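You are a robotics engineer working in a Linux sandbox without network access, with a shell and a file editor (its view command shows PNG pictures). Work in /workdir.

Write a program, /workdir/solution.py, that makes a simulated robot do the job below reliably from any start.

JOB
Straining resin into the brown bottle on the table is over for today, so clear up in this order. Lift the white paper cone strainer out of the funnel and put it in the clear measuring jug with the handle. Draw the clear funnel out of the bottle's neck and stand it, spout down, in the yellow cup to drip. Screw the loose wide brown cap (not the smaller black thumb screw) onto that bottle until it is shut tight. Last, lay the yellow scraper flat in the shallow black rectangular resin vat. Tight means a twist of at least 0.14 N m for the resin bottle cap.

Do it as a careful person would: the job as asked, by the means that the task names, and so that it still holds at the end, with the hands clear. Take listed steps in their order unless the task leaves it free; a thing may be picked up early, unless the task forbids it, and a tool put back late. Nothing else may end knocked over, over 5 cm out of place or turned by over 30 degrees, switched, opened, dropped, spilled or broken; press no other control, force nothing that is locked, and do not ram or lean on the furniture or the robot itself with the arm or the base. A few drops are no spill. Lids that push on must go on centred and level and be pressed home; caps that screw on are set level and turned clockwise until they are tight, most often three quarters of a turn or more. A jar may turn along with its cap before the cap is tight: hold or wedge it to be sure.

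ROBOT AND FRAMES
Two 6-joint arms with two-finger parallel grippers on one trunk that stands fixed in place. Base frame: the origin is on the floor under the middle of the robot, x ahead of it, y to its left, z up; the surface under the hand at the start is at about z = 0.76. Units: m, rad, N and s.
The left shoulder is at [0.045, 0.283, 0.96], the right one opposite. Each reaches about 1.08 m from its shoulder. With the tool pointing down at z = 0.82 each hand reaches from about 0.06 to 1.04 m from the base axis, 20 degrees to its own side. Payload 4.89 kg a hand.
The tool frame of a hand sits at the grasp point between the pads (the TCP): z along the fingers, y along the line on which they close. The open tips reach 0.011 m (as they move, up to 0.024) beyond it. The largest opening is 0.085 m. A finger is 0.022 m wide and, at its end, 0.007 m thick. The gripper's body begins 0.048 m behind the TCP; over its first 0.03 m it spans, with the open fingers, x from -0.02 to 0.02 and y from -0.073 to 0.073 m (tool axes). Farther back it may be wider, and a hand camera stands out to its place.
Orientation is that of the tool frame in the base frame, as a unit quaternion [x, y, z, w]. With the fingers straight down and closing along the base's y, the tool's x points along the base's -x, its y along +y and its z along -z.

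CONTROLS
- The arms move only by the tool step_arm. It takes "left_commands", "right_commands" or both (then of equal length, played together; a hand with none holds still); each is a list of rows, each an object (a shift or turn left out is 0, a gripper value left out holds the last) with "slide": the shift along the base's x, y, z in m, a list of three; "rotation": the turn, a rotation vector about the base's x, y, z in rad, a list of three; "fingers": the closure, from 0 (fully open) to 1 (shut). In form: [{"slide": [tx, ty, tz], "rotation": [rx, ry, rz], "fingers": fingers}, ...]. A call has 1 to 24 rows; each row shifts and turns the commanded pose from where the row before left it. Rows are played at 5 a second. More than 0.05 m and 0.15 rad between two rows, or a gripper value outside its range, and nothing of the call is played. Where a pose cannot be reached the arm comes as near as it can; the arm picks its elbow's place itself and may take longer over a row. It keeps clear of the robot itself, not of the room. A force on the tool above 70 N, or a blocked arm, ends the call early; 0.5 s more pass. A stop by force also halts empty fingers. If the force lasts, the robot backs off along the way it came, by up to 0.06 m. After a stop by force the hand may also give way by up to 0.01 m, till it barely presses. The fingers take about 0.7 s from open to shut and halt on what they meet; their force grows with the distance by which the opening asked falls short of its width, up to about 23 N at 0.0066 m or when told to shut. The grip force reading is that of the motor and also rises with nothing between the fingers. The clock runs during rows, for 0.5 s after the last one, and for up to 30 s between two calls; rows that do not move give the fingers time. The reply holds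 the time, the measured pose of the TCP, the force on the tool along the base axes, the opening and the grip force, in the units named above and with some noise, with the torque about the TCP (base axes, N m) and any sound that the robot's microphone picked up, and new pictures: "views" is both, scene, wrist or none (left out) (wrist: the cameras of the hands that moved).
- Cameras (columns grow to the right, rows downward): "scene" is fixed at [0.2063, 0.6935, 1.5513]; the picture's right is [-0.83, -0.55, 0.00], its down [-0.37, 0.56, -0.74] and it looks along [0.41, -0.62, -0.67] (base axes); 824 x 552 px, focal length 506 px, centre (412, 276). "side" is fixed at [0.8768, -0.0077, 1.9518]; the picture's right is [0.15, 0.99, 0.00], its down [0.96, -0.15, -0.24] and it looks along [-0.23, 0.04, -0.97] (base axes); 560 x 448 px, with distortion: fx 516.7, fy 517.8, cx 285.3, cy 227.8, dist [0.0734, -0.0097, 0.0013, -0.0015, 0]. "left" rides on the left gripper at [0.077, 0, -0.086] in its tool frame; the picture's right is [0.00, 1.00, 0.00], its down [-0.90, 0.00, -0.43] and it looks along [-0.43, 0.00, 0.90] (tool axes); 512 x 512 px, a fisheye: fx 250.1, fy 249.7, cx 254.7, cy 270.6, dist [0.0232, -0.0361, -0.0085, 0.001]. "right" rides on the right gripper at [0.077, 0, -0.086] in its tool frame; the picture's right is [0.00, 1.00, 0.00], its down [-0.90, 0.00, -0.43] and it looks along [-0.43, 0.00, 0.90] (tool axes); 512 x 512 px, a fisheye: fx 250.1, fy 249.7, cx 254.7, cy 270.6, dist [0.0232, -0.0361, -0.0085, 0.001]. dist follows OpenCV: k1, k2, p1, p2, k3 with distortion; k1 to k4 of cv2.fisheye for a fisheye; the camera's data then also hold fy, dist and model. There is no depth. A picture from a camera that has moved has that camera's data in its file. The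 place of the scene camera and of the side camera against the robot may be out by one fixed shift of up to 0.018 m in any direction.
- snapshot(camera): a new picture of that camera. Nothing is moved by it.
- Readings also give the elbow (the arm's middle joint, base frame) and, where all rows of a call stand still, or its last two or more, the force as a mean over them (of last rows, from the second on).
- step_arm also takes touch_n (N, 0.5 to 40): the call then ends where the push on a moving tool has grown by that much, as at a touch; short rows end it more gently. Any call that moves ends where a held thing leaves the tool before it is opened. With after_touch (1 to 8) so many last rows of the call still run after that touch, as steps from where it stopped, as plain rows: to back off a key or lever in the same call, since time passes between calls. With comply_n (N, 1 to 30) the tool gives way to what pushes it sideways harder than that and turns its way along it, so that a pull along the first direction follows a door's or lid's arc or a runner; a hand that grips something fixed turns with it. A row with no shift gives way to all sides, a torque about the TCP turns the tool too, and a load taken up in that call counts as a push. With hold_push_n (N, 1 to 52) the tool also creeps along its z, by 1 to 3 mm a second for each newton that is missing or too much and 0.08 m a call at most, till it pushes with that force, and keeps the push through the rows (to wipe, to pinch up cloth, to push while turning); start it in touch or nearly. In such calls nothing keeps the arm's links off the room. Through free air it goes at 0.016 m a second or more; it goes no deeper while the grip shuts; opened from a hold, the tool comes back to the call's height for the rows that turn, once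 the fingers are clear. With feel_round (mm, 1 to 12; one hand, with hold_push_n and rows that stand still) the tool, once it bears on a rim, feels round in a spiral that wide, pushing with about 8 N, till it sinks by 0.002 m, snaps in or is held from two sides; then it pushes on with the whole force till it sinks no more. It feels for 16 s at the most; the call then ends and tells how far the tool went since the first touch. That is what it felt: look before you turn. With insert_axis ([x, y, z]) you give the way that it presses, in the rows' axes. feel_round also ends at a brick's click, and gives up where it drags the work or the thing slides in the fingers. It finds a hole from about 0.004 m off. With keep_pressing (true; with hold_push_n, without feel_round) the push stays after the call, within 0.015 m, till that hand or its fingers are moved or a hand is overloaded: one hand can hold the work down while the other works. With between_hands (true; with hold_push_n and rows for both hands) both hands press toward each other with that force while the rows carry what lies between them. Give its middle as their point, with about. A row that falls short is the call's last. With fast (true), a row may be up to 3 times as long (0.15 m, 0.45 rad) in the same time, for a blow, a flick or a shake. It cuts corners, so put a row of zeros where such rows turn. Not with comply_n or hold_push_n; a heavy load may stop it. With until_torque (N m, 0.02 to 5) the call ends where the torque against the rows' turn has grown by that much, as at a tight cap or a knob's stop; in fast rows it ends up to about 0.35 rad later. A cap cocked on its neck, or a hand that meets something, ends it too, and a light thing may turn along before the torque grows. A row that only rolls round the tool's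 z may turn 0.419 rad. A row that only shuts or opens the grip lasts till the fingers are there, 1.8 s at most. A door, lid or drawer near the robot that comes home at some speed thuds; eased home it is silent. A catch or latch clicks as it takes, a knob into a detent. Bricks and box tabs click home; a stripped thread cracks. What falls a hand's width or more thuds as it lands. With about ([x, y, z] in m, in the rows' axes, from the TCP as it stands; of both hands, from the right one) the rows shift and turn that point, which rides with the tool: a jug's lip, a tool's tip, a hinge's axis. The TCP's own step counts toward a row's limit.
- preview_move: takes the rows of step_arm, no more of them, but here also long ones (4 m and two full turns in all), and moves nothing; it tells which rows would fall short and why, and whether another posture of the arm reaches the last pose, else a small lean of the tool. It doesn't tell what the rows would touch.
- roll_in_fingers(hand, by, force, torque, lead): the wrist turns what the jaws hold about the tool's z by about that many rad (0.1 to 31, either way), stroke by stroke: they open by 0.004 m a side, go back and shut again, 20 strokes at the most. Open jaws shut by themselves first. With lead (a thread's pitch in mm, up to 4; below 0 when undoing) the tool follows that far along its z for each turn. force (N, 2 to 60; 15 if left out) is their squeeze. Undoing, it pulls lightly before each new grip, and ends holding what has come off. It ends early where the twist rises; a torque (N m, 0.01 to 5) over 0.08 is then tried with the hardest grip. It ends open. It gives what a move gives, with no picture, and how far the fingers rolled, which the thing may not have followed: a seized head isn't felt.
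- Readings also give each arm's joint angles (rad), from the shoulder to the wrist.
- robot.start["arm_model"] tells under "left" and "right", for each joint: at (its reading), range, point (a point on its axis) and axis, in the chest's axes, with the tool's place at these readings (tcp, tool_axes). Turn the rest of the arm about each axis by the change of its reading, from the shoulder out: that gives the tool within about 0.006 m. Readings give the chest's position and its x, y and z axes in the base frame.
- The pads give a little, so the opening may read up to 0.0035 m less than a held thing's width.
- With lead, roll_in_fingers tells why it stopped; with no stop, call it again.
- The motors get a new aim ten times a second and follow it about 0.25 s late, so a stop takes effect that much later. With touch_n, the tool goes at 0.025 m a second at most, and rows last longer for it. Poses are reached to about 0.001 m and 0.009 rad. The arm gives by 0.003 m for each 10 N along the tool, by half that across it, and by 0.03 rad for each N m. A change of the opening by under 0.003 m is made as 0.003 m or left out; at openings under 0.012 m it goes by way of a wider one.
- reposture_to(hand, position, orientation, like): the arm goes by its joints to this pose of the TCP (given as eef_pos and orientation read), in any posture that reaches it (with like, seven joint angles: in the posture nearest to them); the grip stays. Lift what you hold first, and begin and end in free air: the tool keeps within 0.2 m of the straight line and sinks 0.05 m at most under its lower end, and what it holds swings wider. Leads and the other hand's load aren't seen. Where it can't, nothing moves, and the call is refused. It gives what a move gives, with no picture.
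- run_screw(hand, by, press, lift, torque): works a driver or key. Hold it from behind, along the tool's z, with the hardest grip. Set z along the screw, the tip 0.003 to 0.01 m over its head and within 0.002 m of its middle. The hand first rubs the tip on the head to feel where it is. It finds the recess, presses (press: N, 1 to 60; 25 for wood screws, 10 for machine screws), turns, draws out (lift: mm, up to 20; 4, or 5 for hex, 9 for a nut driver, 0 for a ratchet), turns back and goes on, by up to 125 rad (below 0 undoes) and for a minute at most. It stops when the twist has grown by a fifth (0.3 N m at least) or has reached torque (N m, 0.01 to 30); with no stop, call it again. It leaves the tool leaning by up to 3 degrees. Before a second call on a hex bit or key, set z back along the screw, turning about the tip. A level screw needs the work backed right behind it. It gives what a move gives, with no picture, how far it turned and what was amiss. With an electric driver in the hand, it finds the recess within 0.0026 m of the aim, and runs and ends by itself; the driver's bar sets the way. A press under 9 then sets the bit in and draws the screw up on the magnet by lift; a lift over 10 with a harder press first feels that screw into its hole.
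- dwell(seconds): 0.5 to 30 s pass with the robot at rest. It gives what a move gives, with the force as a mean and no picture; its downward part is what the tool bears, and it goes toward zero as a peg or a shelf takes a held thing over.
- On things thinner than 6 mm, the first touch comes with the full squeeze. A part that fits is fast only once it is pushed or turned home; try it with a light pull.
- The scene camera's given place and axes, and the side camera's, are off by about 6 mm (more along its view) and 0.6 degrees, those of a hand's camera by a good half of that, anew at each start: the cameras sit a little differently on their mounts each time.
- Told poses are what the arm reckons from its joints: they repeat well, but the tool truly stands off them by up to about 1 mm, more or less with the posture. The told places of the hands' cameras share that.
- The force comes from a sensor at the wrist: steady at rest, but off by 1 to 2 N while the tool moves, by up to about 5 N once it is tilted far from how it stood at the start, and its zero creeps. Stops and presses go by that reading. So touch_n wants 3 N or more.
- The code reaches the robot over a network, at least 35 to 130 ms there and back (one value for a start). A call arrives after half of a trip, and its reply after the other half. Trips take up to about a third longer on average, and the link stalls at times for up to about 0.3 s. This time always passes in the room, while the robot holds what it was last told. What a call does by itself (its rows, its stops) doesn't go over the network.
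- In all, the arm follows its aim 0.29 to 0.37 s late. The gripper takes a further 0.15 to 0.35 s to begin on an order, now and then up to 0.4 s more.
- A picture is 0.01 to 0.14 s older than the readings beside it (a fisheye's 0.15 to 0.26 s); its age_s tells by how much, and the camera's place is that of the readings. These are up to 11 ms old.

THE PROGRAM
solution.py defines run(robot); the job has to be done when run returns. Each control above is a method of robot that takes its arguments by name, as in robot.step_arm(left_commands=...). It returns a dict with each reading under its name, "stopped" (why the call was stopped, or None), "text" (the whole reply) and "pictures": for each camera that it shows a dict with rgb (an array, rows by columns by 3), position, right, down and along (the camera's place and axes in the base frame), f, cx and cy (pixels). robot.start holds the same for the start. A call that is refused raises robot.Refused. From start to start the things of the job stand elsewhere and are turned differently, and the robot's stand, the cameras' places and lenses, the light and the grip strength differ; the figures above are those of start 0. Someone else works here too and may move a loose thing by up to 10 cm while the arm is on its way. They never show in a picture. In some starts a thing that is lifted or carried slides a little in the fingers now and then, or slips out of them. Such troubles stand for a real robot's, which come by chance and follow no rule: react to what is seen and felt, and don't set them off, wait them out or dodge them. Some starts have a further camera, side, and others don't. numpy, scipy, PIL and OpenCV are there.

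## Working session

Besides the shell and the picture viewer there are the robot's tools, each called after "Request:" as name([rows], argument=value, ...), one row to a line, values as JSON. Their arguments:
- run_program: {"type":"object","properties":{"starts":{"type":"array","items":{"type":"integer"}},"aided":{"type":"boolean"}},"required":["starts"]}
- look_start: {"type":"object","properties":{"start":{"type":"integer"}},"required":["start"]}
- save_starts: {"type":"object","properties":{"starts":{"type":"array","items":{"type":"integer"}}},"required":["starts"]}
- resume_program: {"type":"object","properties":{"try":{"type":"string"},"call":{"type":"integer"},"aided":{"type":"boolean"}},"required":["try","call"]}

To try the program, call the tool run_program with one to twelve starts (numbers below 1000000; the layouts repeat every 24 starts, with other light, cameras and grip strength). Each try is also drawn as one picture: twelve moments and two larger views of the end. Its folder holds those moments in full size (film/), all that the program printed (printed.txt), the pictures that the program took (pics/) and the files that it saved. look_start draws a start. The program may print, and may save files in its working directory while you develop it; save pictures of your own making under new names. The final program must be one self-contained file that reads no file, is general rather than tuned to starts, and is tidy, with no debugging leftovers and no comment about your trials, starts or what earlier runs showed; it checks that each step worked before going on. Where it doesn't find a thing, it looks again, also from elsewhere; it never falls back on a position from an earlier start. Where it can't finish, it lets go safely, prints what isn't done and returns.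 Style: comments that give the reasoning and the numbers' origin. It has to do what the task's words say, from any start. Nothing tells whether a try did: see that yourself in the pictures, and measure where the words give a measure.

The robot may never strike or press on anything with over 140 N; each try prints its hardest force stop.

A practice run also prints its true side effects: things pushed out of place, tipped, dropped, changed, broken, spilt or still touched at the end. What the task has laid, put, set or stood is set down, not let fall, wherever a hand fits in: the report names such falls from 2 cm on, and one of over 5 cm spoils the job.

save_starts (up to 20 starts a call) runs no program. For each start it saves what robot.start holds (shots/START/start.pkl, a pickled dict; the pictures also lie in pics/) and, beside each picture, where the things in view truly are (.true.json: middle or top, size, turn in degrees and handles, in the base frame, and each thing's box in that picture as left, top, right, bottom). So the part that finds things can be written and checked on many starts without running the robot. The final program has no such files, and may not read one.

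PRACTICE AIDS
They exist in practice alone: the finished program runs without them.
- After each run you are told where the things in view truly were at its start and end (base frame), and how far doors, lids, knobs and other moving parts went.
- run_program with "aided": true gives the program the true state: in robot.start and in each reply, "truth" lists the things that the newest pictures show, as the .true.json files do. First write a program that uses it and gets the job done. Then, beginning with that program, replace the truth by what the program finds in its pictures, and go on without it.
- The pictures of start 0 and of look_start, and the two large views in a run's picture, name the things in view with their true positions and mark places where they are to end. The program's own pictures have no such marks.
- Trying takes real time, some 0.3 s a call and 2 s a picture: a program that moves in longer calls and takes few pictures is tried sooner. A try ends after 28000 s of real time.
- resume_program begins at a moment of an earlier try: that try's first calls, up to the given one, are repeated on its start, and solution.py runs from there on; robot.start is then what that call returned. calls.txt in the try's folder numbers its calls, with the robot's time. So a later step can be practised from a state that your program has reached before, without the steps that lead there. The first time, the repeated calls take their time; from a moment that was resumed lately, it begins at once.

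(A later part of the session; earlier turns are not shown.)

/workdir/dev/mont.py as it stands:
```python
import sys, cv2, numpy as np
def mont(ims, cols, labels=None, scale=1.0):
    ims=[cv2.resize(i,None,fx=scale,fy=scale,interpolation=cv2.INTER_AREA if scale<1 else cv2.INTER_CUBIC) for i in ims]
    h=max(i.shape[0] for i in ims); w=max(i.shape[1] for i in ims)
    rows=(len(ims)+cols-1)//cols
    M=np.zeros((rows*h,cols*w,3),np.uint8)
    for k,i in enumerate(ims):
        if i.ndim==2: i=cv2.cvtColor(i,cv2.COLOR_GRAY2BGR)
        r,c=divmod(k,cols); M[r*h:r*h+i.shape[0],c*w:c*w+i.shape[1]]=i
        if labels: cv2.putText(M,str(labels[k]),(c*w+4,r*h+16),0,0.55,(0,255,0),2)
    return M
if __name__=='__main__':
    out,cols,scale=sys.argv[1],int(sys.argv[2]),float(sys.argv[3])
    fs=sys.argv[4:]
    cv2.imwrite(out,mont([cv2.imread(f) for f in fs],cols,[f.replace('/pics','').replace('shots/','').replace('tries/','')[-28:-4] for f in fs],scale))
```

View /workdir/out/m1.png

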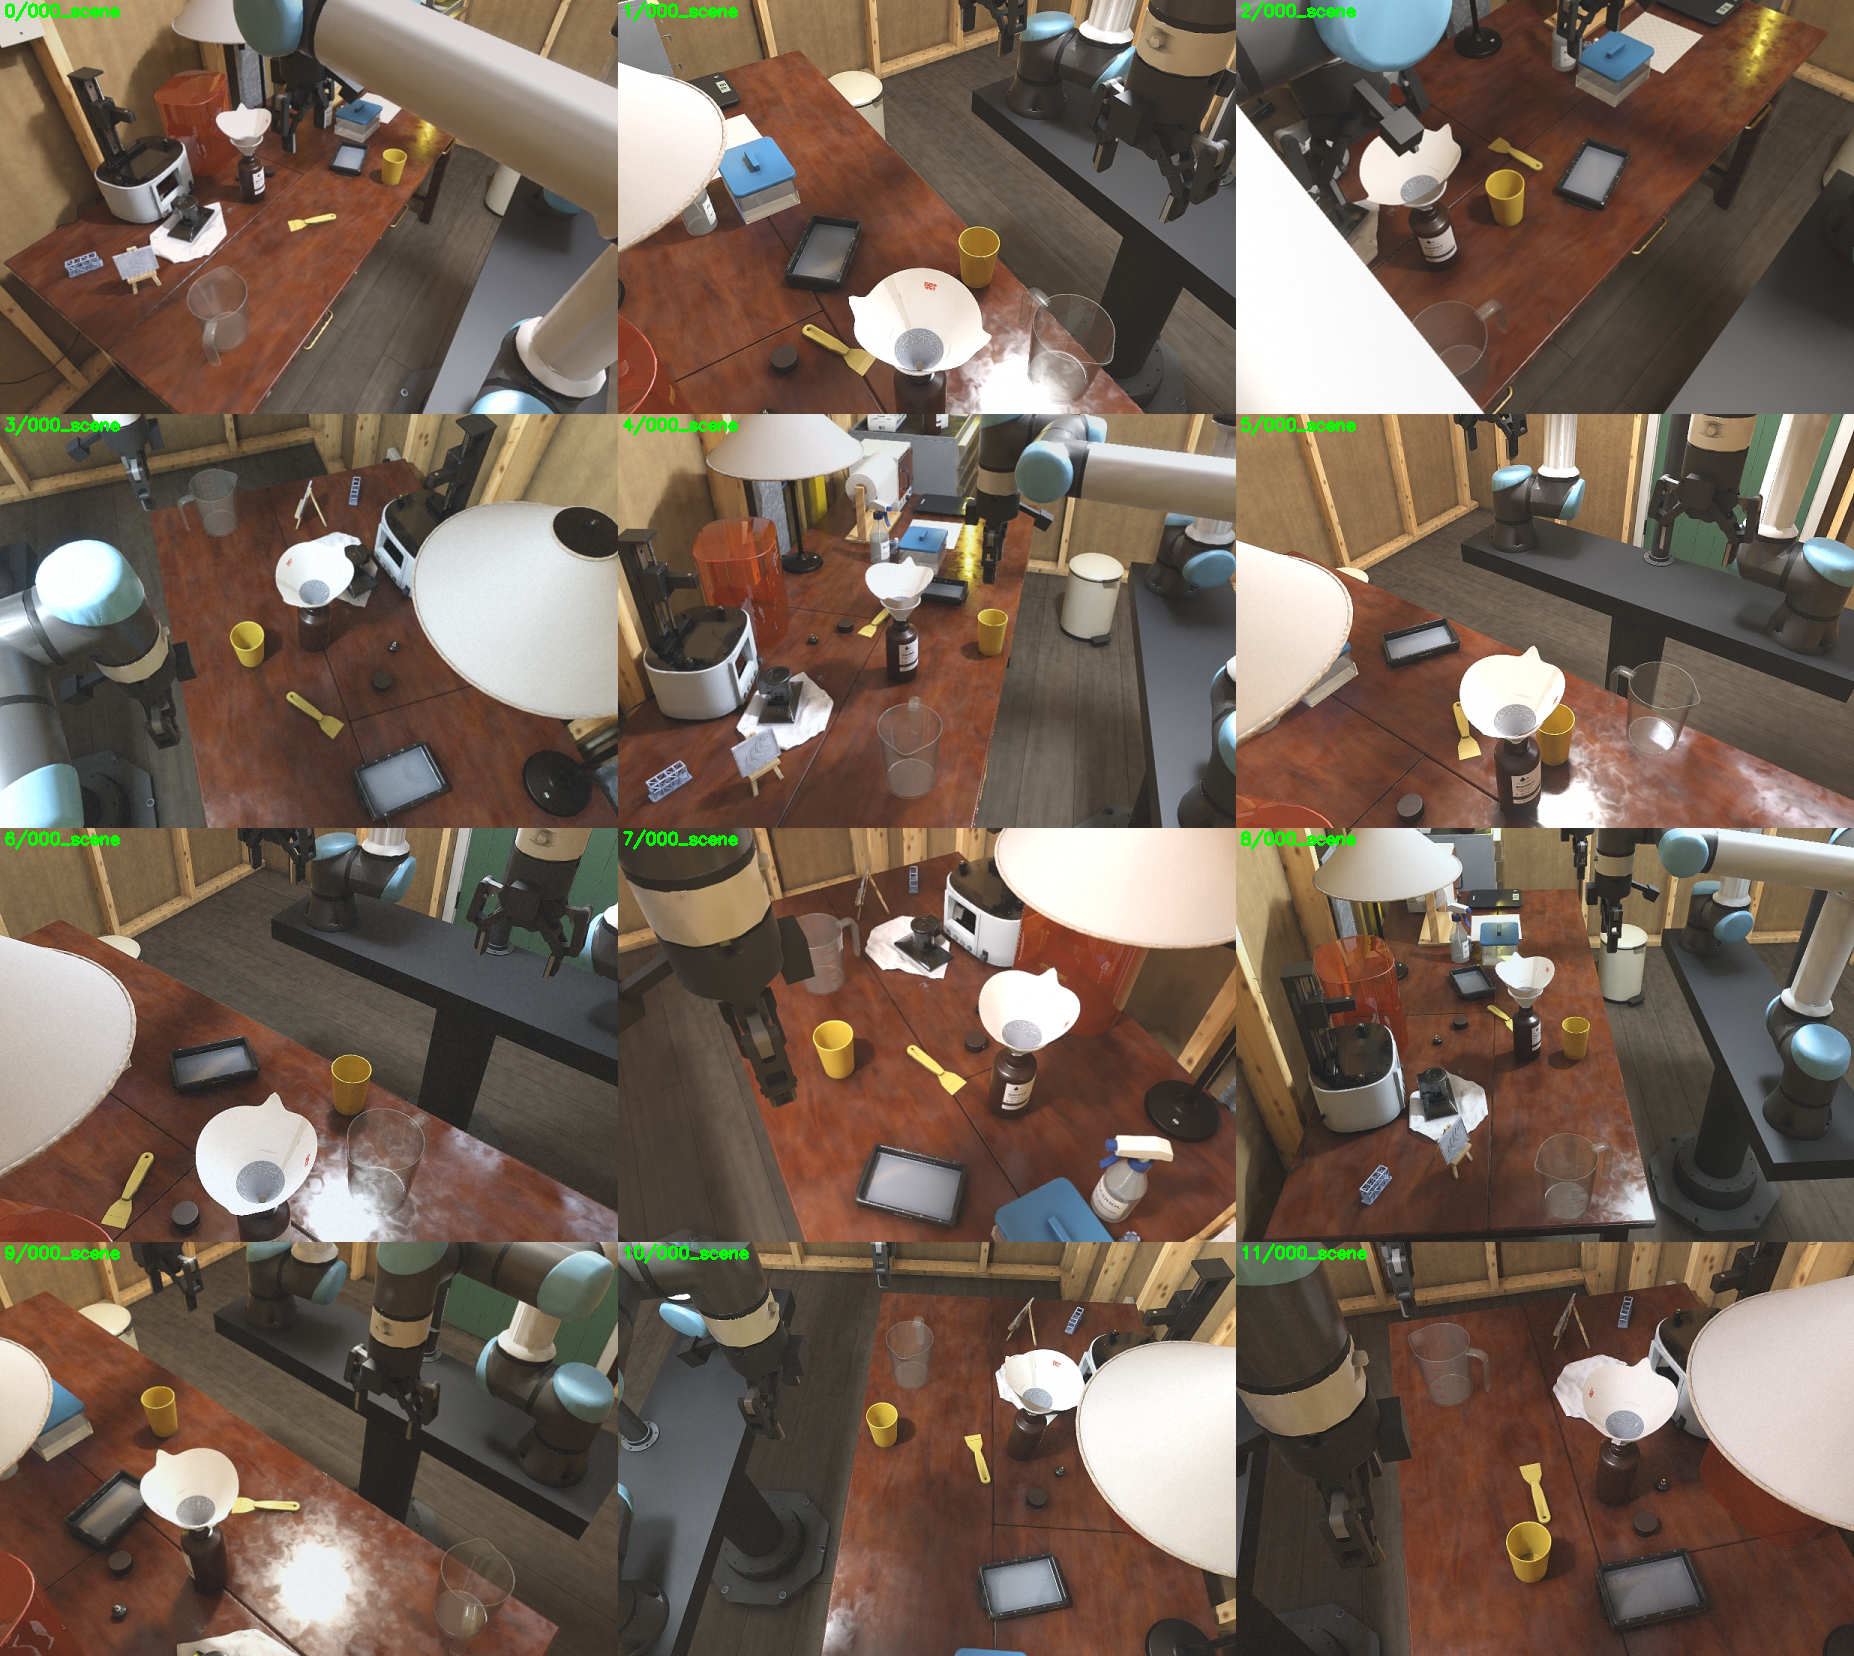

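View /workdir/out/m2.png

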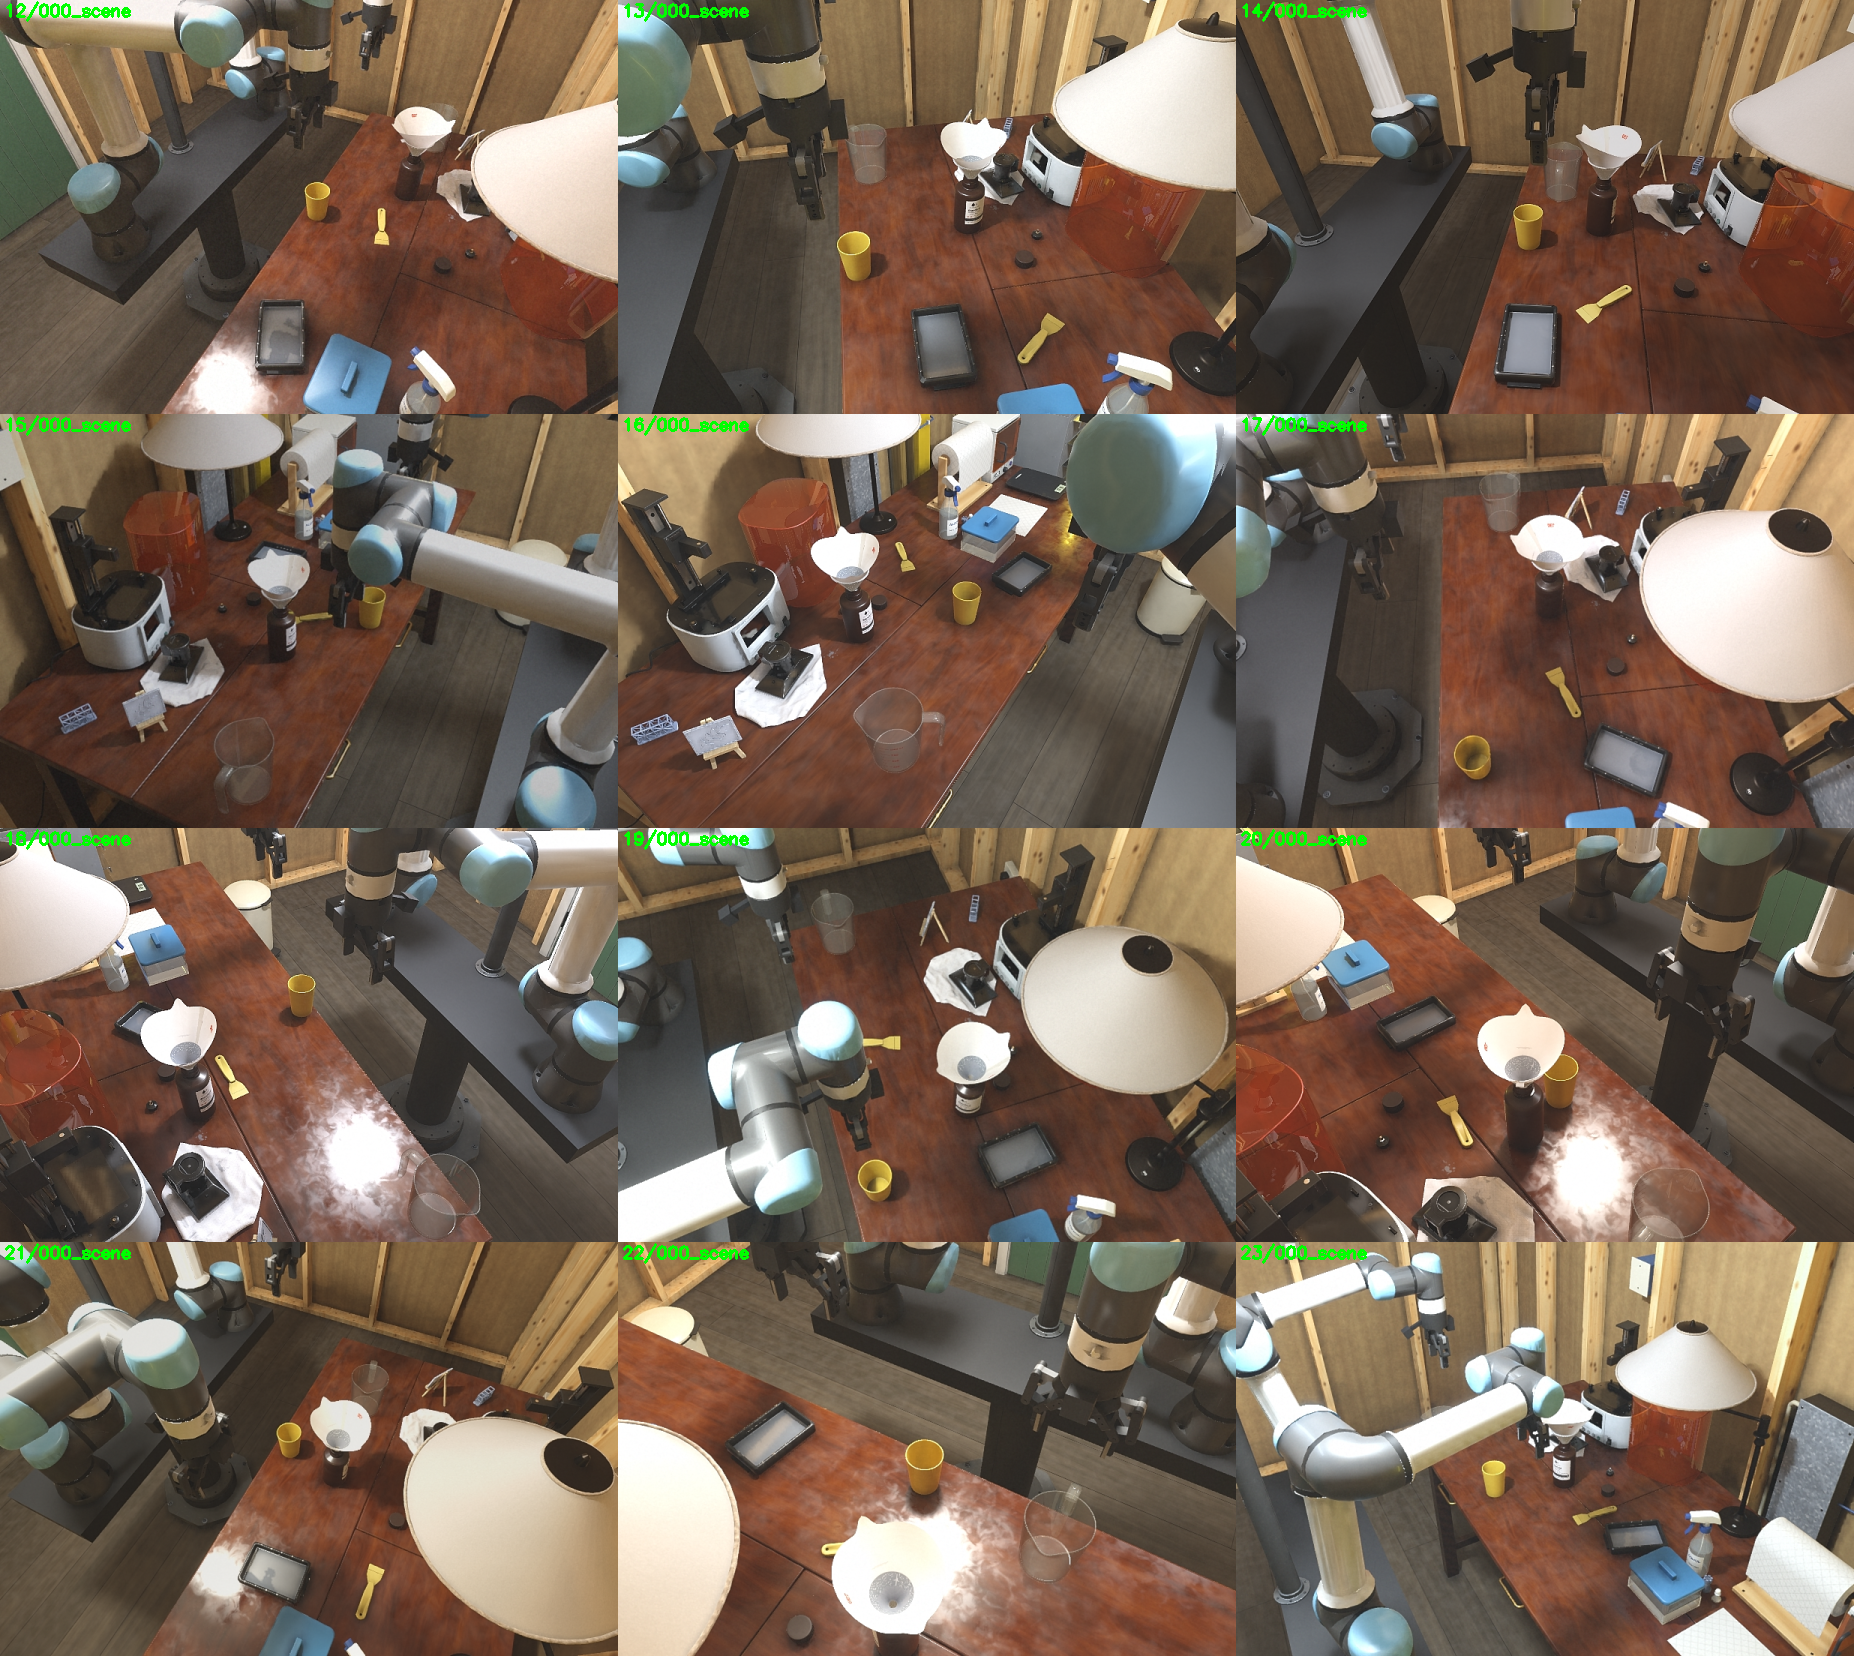

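```bash
cd /workdir; python3 dev/mont.py out/m1.png 4 0.9 $(for i in 1 2 3 4 6 7; do echo shots/$i/pics/000_left.png shots/$i/pics/000_right.png; done)
python3 - <<'EOF'
import json,glob,pickle
import numpy as np
for i in range(24):
    T={}
    for f in glob.glob(f'shots/{i}/pics/*.true.json')+glob.glob(f'shots/{i+24}/pics/*.true.json'):
        for t in json.load(open(f))['things']: T[t['name']]=t
    s=pickle.load(open(f'shots/{i}/start.pkl','rb'))
    def g(n):
        t=T.get(n)
        if t is None: return '-'
        c=t.get('centre') or t['top']
        return f"{c[0]:.2f},{c[1]:+.2f} {t['yaw']:+4.0f}"
    print(i,' | '.join(g(n) for n in ['plastic beaker','vat']), s['left_eef_pos'],s['right_eef_pos'],s['chest position'],list(s['pictures']), [round(s['pictures'][c]['f']) for c in s['pictures']], [T[n]['size'] for n in ['paint strainer','grey resin bottle']])
EOF
```

```text
0 0.52,-0.29  -41 | 0.69,-0.31 +106 [0.5093, 0.2346, 1.2096] [0.5735, -0.2651, 1.1875] [-0.0, -0.0, 0.96] ['scene', 'right', 'left', 'side'] [506, 250, 250, 517] [[0.184, 0.146, 0.122], [0.075, 0.075, 0.168]]
1 0.50,-0.07  -57 | 0.72,-0.27  +47 [0.5217, 0.2052, 1.2131] [0.4476, -0.1573, 1.2055] [-0.0001, 0.0, 0.96] ['scene', 'right', 'left', 'side'] [747, 250, 250, 499] [[0.184, 0.146, 0.122], [0.075, 0.075, 0.168]]
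2 0.62,-0.03  +77 | 0.56,-0.23  -75 [0.5057, 0.2413, 1.2275] [0.5352, -0.166, 1.1532] [-0.0002, -0.0, 0.9602] ['scene', 'right', 'left', 'side'] [688, 250, 250, 572] [[0.184, 0.146, 0.122], [0.075, 0.075, 0.168]]
3 0.66,+0.07 +150 | 0.89,-0.31   +5 [0.5461, 0.2373, 1.1738] [0.5252, -0.1959, 1.1836] [0.0, -0.0001, 0.9601] ['scene', 'right', 'left', 'side'] [654, 250, 250, 361] [[0.184, 0.146, 0.122], [0.075, 0.075, 0.168]]
4 0.53,-0.04  -36 | 0.73,-0.28   -1 [0.5168, 0.2176, 1.1467] [0.5295, -0.1832, 1.1532] [-0.0001, 0.0001, 0.9599] ['scene', 'right', 'left', 'side'] [758, 250, 250, 553] [[0.184, 0.146, 0.122], [0.075, 0.075, 0.168]]
5 0.64,+0.10 -160 | 0.56,-0.34 +149 [0.5033, 0.247, 1.1846] [0.4428, -0.1698, 1.2372] [0.0002, 0.0001, 0.96] ['scene', 'right', 'left', 'side'] [646, 250, 250, 538] [[0.184, 0.146, 0.122], [0.075, 0.075, 0.168]]
6 0.56,-0.02  -52 | 0.65,-0.30 +145 [0.5245, 0.1978, 1.1745] [0.5133, -0.226, 1.1713] [0.0001, 0.0, 0.9601] ['scene', 'right', 'left', 'side'] [742, 250, 250, 557] [[0.184, 0.146, 0.122], [0.075, 0.075, 0.168]]
7 0.61,+0.03  +94 | 0.63,-0.26  -41 [0.5288, 0.1864, 1.1758] [0.4815, -0.2873, 1.2352] [-0.0, 0.0001, 0.96] ['scene', 'right', 'left', 'side'] [681, 250, 250, 398] [[0.184, 0.146, 0.122], [0.075, 0.075, 0.168]]
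8 0.55,+0.11  -98 | 0.86,-0.26  -70 [0.5051, 0.2428, 1.1915] [0.5237, -0.2002, 1.1719] [-0.0, -0.0001, 0.9601] ['scene', 'right', 'left', 'side'] [758, 250, 250, 353] [[0.184, 0.146, 0.122], [0.075, 0.075, 0.168]]
9 0.53,-0.32  +22 | 0.76,-0.21   +9 [0.5016, 0.2503, 1.1425] [0.5227, -0.2027, 1.1664] [0.0, -0.0, 0.9601] ['scene', 'right', 'left', 'side'] [758, 250, 250, 506] [[0.184, 0.146, 0.122], [0.075, 0.075, 0.168]]
10 0.51,+0.06   -3 | 0.84,-0.29  +14 [0.5308, 0.1799, 1.1831] [0.433, -0.1931, 1.2341] [-0.0001, 0.0001, 0.9599] ['scene', 'right', 'left', 'side'] [609, 250, 250, 539] [[0.184, 0.146, 0.122], [0.075, 0.075, 0.168]]
11 0.66,-0.12 +135 | 0.85,-0.21 -180 [0.5365, 0.1611, 1.1661] [0.4931, -0.2667, 1.2467] [0.0001, -0.0002, 0.9599] ['scene', 'right', 'left', 'side'] [732, 250, 250, 429] [[0.184, 0.146, 0.122], [0.075, 0.075, 0.168]]
12 0.48,-0.06 -122 | 0.58,-0.46  -63 [0.516, 0.2193, 1.1519] [0.524, -0.1992, 1.1579] [0.0001, 0.0003, 0.9599] ['scene', 'right', 'left', 'side'] [497, 250, 250, 498] [[0.184, 0.146, 0.122], [0.075, 0.075, 0.168]]
13 0.53,+0.00 +152 | 0.69,-0.23  -91 [0.5046, 0.2435, 1.2198] [0.5127, -0.2265, 1.1949] [0.0, 0.0001, 0.9601] ['scene', 'right', 'left', 'side'] [572, 250, 250, 461] [[0.184, 0.146, 0.122], [0.075, 0.075, 0.168]]
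14 0.45,+0.08  -43 | 0.50,-0.22  +94 [0.4916, 0.269, 1.1772] [0.5261, -0.193, 1.1856] [0.0001, 0.0001, 0.96] ['scene', 'right', 'left', 'side'] [512, 250, 250, 595] [[0.184, 0.146, 0.122], [0.075, 0.075, 0.168]]
15 0.58,-0.15  -51 | 0.97,-0.32 -178 [0.4904, 0.2715, 1.1541] [0.5281, -0.1878, 1.1603] [0.0001, 0.0001, 0.96] ['scene', 'right', 'left', 'side'] [758, 250, 250, 520] [[0.184, 0.146, 0.122], [0.075, 0.075, 0.168]]
16 0.70,-0.18   +5 | 0.65,-0.43  +80 [0.373, 0.106, 1.2362] [0.4948, -0.2638, 1.2125] [0.0002, -0.0, 0.9598] ['scene', 'right', 'left', 'side'] [552, 250, 250, 442] [[0.184, 0.146, 0.122], [0.075, 0.075, 0.168]]
17 0.52,-0.35  +34 | 0.86,-0.37  -31 [0.4441, 0.167, 1.2401] [0.4423, -0.1722, 1.2496] [-0.0001, 0.0001, 0.9599] ['scene', 'right', 'left', 'side'] [595, 250, 250, 480] [[0.184, 0.146, 0.122], [0.075, 0.075, 0.168]]
18 0.47,-0.14 +139 | 0.87,-0.27  -57 [0.5257, 0.1931, 1.1906] [0.5191, -0.2114, 1.1836] [-0.0001, -0.0, 0.9601] ['scene', 'right', 'left', 'side'] [671, 250, 250, 375] [[0.184, 0.146, 0.122], [0.075, 0.075, 0.168]]
19 0.50,-0.26  -13 | 0.84,-0.28   +5 [0.4534, 0.1373, 1.2251] [0.4941, -0.2644, 1.2021] [-0.0, 0.0, 0.9599] ['scene', 'right', 'left', 'side'] [758, 250, 250, 505] [[0.184, 0.146, 0.122], [0.075, 0.075, 0.168]]
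20 0.58,+0.07  +53 | 0.72,-0.33 -179 [0.5935, 0.3364, 1.177] [0.5275, -0.1895, 1.1759] [0.0, -0.0002, 0.96] ['scene', 'right', 'left', 'side'] [702, 250, 250, 581] [[0.184, 0.146, 0.122], [0.075, 0.075, 0.168]]
21 0.54,-0.04   -5 | 0.68,-0.41   +4 [0.4479, 0.1566, 1.207] [0.5768, -0.3857, 1.1771] [-0.0, -0.0, 0.9602] ['scene', 'right', 'left', 'side'] [480, 250, 250, 439] [[0.184, 0.146, 0.122], [0.075, 0.075, 0.168]]
22 0.46,-0.05  +95 | 0.52,-0.40  -12 [0.5212, 0.2049, 1.1456] [0.5162, -0.218, 1.1975] [0.0001, -0.0001, 0.96] ['scene', 'right', 'left', 'side'] [721, 250, 250, 499] [[0.184, 0.146, 0.122], [0.075, 0.075, 0.168]]
23 0.56,+0.15 -153 | 0.83,-0.26 +157 [0.4757, 0.2965, 1.2002] [0.5366, -0.1632, 1.1456] [-0.0, -0.0, 0.9602] ['scene', 'right', 'left', 'side'] [758, 250, 250, 560] [[0.184, 0.146, 0.122], [0.075, 0.075, 0.168]]
```

View /workdir/out/m1.png

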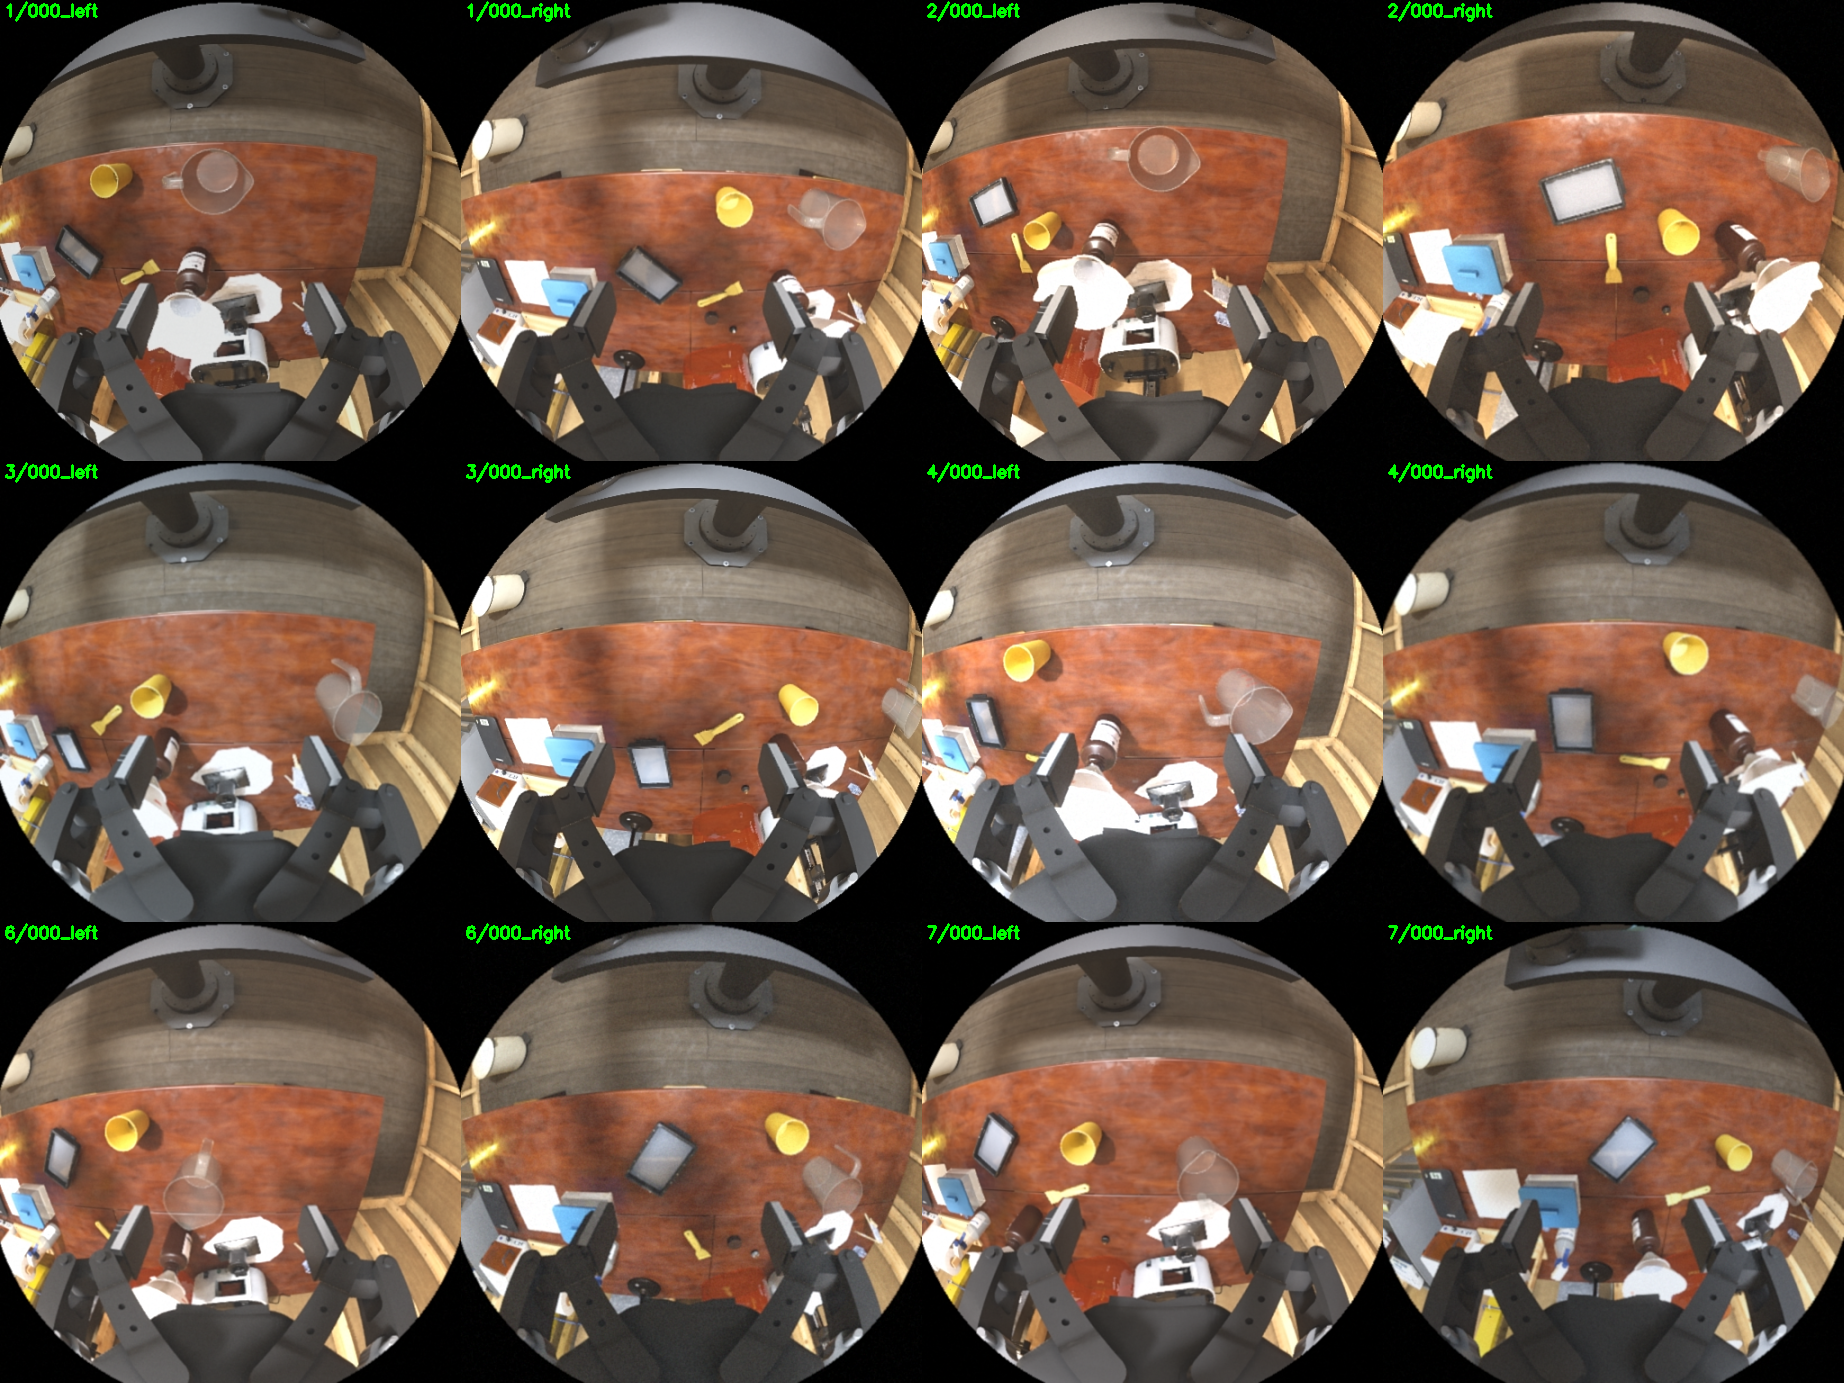

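```bash
cd /workdir; cat > dev/util.py <<'EOF'
import pickle, json, glob, numpy as np, cv2, sys, os
sys.path.insert(0,'/workdir/dev')
from mont import mont
def start(i): return pickle.load(open(f'/workdir/shots/{i}/start.pkl','rb'))
def truth(i):
    T={}
    for j in (i%24,i%24+24,i):
        for f in glob.glob(f'/workdir/shots/{j}/pics/*.true.json'):
            for t in json.load(open(f))['things']: T[t['name']]=t
    return T
def project(p,X):
    X=np.asarray(X,float); d=X-np.asarray(p['position'])
    x,y,z=d@np.asarray(p['right']),d@np.asarray(p['down']),d@np.asarray(p['along'])
    m=p.get('model'); fy=p.get('fy',p['f'])
    if m=='fisheye':
        r=np.hypot(x,y)+1e-12; t=np.arctan2(r,z); k=p['dist']; t2=t*t
        s=t*(1+t2*(k[0]+t2*(k[1]+t2*(k[2]+t2*k[3]))))/r
        u,v=x*s,y*s
    else:
        u,v=x/z,y/z
        if m=='radial':
            k=p['dist']; r2=u*u+v*v; g=1+k[0]*r2+k[1]*r2*r2+k[4]*r2**3
            u,v=u*g+2*k[2]*u*v+k[3]*(r2+2*u*u), v*g+k[2]*(r2+2*v*v)+2*k[3]*u*v
    return np.stack([p['f']*u+p['cx'],fy*v+p['cy']],-1)
def ray(p,uv):
    uv=np.asarray(uv,float); m=p.get('model'); fy=p.get('fy',p['f'])
    u=(uv[...,0]-p['cx'])/p['f']; v=(uv[...,1]-p['cy'])/fy
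    if m=='fisheye':
        rd=np.hypot(u,v)+1e-12; k=p['dist']; t=rd.copy()
        for _ in range(12):
            t2=t*t; t=rd/(1+t2*(k[0]+t2*(k[1]+t2*(k[2]+t2*k[3]))))
        d=np.stack([np.sin(t)*u/rd,np.sin(t)*v/rd,np.cos(t)],-1)
    else:
        if m=='radial':
            k=p['dist']; u0,v0=u,v
            for _ in range(10):
                r2=u*u+v*v; g=1+k[0]*r2+k[1]*r2*r2
                u,v=(u0-2*k[2]*u*v-k[3]*(r2+2*u*u))/g,(v0-k[2]*(r2+2*v*v)-2*k[3]*u*v)/g
        d=np.stack([u,v,np.ones_like(u)],-1); d/=np.linalg.norm(d,axis=-1,keepdims=True)
    return d@np.stack([p['right'],p['down'],p['along']])
def onplane(p,uv,z):
    d=ray(p,uv); return np.asarray(p['position'])+d*((z-p['position'][2])/d[...,2])[...,None]
def ortho(p,z,x0,x1,y0,y1,res):
    xs=np.arange(x1,x0,-res); ys=np.arange(y1,y0,-res)
    X=np.stack([*np.meshgrid(xs,ys,indexing='ij'),np.full((len(xs),len(ys)),z)],-1)
    uv=project(p,X).astype(np.float32)
    return cv2.remap(p['rgb'],uv[...,0],uv[...,1],cv2.INTER_CUBIC)
def bgr(a): return np.ascontiguousarray(a[...,::-1])
def tri(obs):
    A=np.zeros((3,3)); b=np.zeros(3)
    for p,uv in obs:
        d=ray(p,uv); M=np.eye(3)-np.outer(d,d); A+=M; b+=M@np.asarray(p['position'])
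    return np.linalg.solve(A,b)
EOF
python3 - <<'EOF'
import sys; sys.path.insert(0,'dev')
from util import *
ims=[]
for i in [0,3,6,14,16,17]:
    s=start(i)
    ims.append(bgr(s['pictures']['side']['rgb']))
    print(i,s['pictures']['side']['position'])
cv2.imwrite('out/m1.png',mont(ims,3,[0,3,6,14,16,17]))
EOF
```

```text
0 [ 0.8768 -0.0077  1.9518]
3 [0.6187 0.3162 1.9821]
6 [0.6084 0.1843 1.8167]
14 [ 0.16   -0.2527  2.1193]
16 [ 0.6414 -0.2171  1.9315]
17 [0.7902 0.0784 2.0406]
```

View /workdir/out/m1.png

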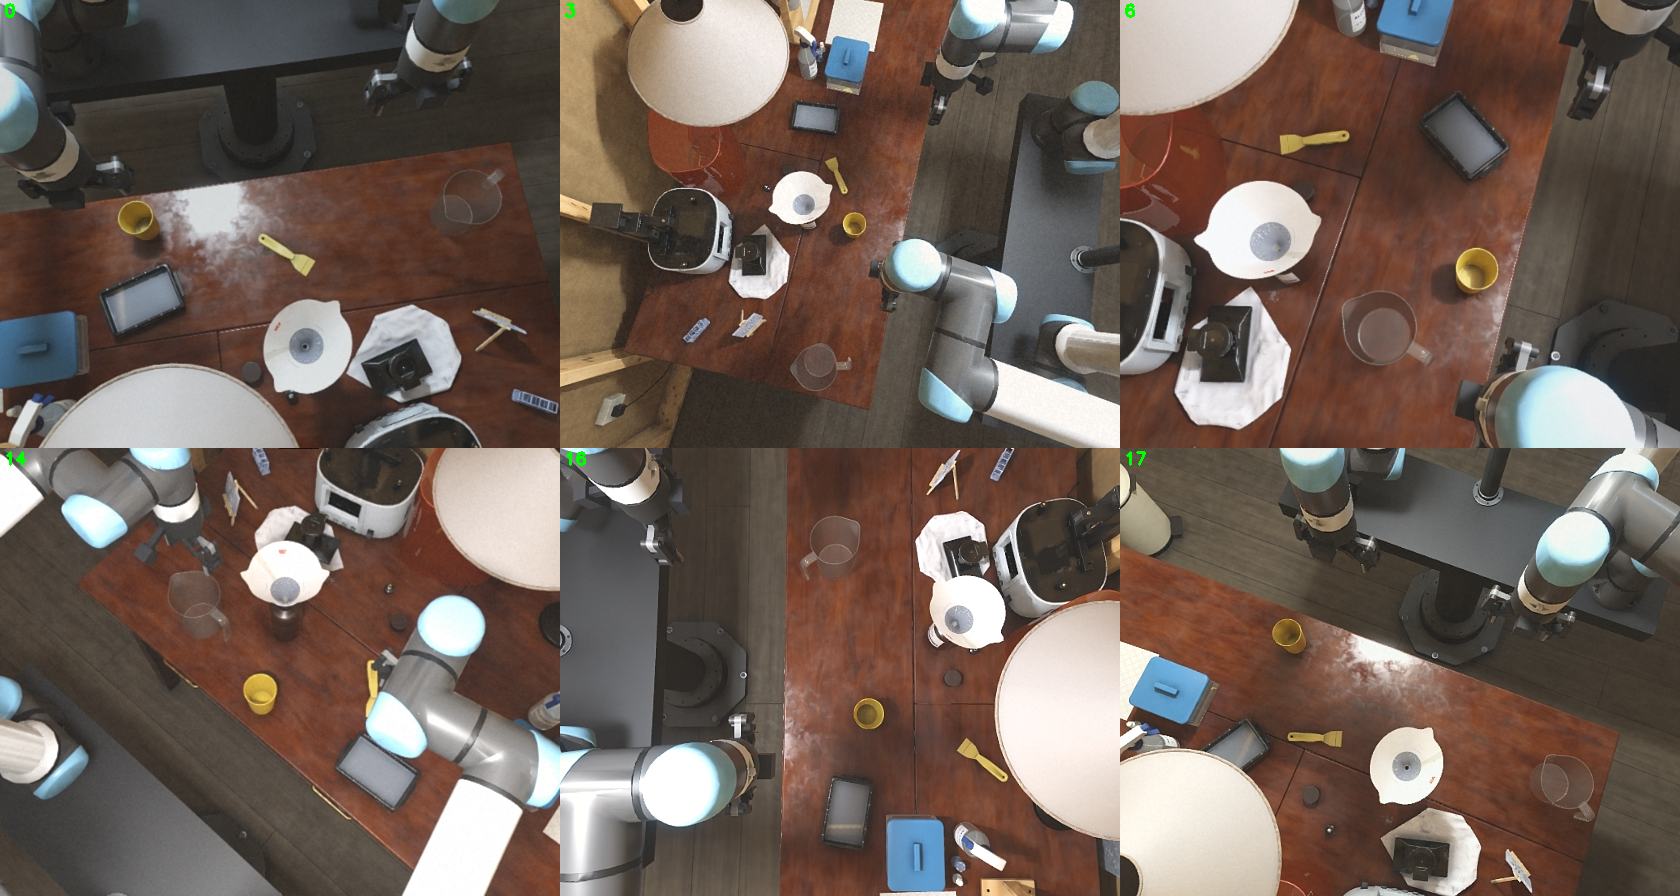

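```bash
cd /workdir; python3 - <<'EOF'
import sys; sys.path.insert(0,'dev')
from util import *
from scipy.optimize import least_squares
s=start(3)['pictures']
obs=[(s['side'],u) for u in [(68,50),(228,50),(148,125),(90,103),(210,97)]]+[(s['scene'],u) for u in [(551,235),(587,341),(667,392),(760,407)]]
def res(q): return [np.linalg.norm(onplane(p,u,q[2])[:2]-q[:2])-q[3] for p,u in obs]
r=least_squares(res,[1.1,-0.1,1.3,0.15]); print(r.x,r.fun)
ims=[]
for i in [3,6,14,16,21,22]:
    s=start(i)['pictures']
    im=bgr(ortho(s['side'],0.76,0.3,1.4,-0.7,0.8,0.0025))
    for x in np.arange(0.4,1.4,0.2): cv2.line(im,(0,int((1.4-x)/0.0025)),(10,int((1.4-x)/0.0025)),(0,255,0)); cv2.putText(im,f'{x:.1f}',(10,int((1.4-x)/0.0025)),0,0.4,(0,255,0))
    for y in np.arange(-0.6,0.8,0.2): cv2.putText(im,f'|{y:.1f}',(int((0.8-y)/0.0025),435),0,0.4,(0,255,0))
    ims.append(im)
cv2.imwrite('out/m1.png',mont(ims,3,[3,6,14,16,21,22]))
EOF
```

```text
[ 1.07923076 -0.2017971   1.18435691  0.19360059] [ 0.0026412  -0.00638067 -0.00048317 -0.00074253 -0.00479972  0.00093595
  0.01216677  0.00367934 -0.00701717]
```

View /workdir/out/m1.png

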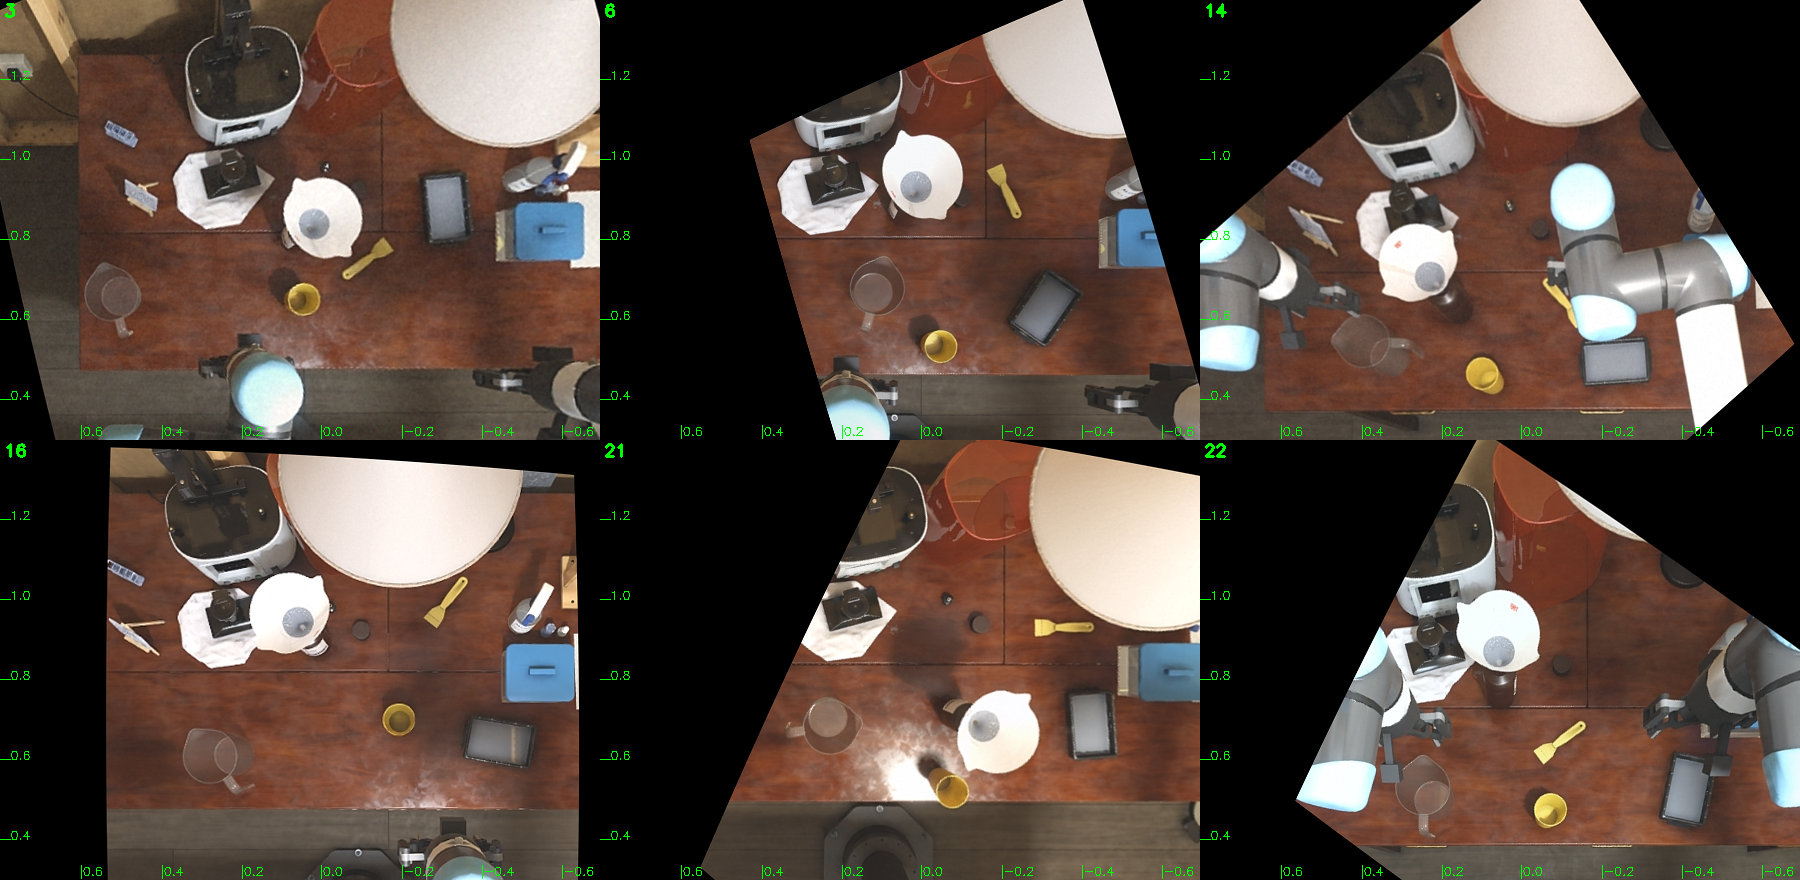

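```bash
cd /workdir; cat > dev/mini.py <<'EOF'
import numpy as np, pickle, time
from scipy.spatial.transform import Rotation as Rot
DOWN=np.diag([-1.,1,-1])
def Rz(a): return Rot.from_rotvec([0,0,a]).as_matrix()
def tool(yaw=0.,tilt=0.,az=0.):
    "tool down, turned by yaw, then leaned by tilt so that it points toward azimuth az"
    return Rot.from_rotvec(tilt*np.array([np.sin(az),-np.cos(az),0])).as_matrix()@Rz(yaw)@DOWN
class Bot:
    def __init__(s,robot): s.r=robot; s.last=robot.start
    def pose(s,h): return np.array(s.last[h+'_eef_pos']),Rot.from_quat(s.last[h+'_orientation']).as_matrix()
    def move(s,h,p=None,R=None,fingers=None,step=0.04,turn=0.12,**kw):
        p0,R0=s.pose(h)
        p=p0 if p is None else np.asarray(p,float); R=R0 if R is None else R
        d=p-p0; w=Rot.from_matrix(R@R0.T).as_rotvec()
        n=max(1,int(np.ceil(max(np.linalg.norm(d)/step,np.linalg.norm(w)/turn))))
        row={'slide':(d/n).tolist(),'rotation':(w/n).tolist()}
        if fingers is not None: row['fingers']=fingers
        while n>0:
            k=min(n,24); n-=k
            s.last=s.r.step_arm(**{h+'_commands':[row]*k},**kw)
            if s.last['stopped']: print('stopped',s.last['stopped']); break
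        print(h,'at',np.round(s.pose(h)[0],4),'err',np.round(s.pose(h)[0]-p,4),'F',s.last[h+'_force'],'w',s.last[h+'_width'],'t',s.last['time'])
        return s.last
    def grip(s,h,f,**kw):
        s.last=s.r.step_arm(**{h+'_commands':[{'fingers':f}]},**kw); print('grip',f,s.last[h+'_width'],s.last[h+'_finger_force'],s.last[h+'_force'],s.last['stopped']); return s.last
    def snap(s,c):
        s.last=s.r.dwell(seconds=0.5)
        return s.r.snapshot(camera=c)
EOF
cat > /tmp/body.py <<'EOF'
def run(robot):
    b=Bot(robot)
    r=robot.snapshot(camera='left'); print(r.keys()); print(r['text'])
    # lamp and room, looking ahead
    b.move('right',[0.62,-0.27,1.2],tool(0,1.0,0)); b.snap('right')
    b.move('right',[0.62,-0.05,1.2],tool(0,1.0,0)); b.snap('right')
    b.move('right',[0.66,-0.2,1.08],tool(0,0.8,0)); b.snap('right')
    # vat, cup
    b.move('right',[0.70,-0.31,0.92],tool(0)); b.snap('right')
    b.move('right',[0.56,-0.29,0.93],tool(0)); b.snap('right')
    b.move('right',[0.66,0.02,0.93],tool(0))
    b.move('right',[0.66,0.02,0.84],tool(0)); b.snap('right')
    b.move('right',[0.66,0.02,0.93],tool(0))
    # bottle from the side
    b.move('right',[0.70,-0.05,1.0],tool(0.5,0.8,0.5)); b.snap('right')
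    b.move('right',[0.74,-0.03,0.93],tool(0.5,0.8,0.5)); b.snap('right')
    b.move('right',[0.62,-0.3,1.15],tool(0))
    # strainer from above and side with the left
    b.move('left',[0.80,0.05,1.13],tool(-0.4,0.4,-0.4)); b.snap('left')
    b.move('left',[0.74,0.08,1.08],tool(-0.4,0.7,-0.4)); b.snap('left')
    b.move('left',[0.62,0.43,1.0],tool(0)); b.snap('left')
    print(b.last['text'])
EOF
cat dev/mini.py /tmp/body.py > solution.py
```

```text
(no output)
```

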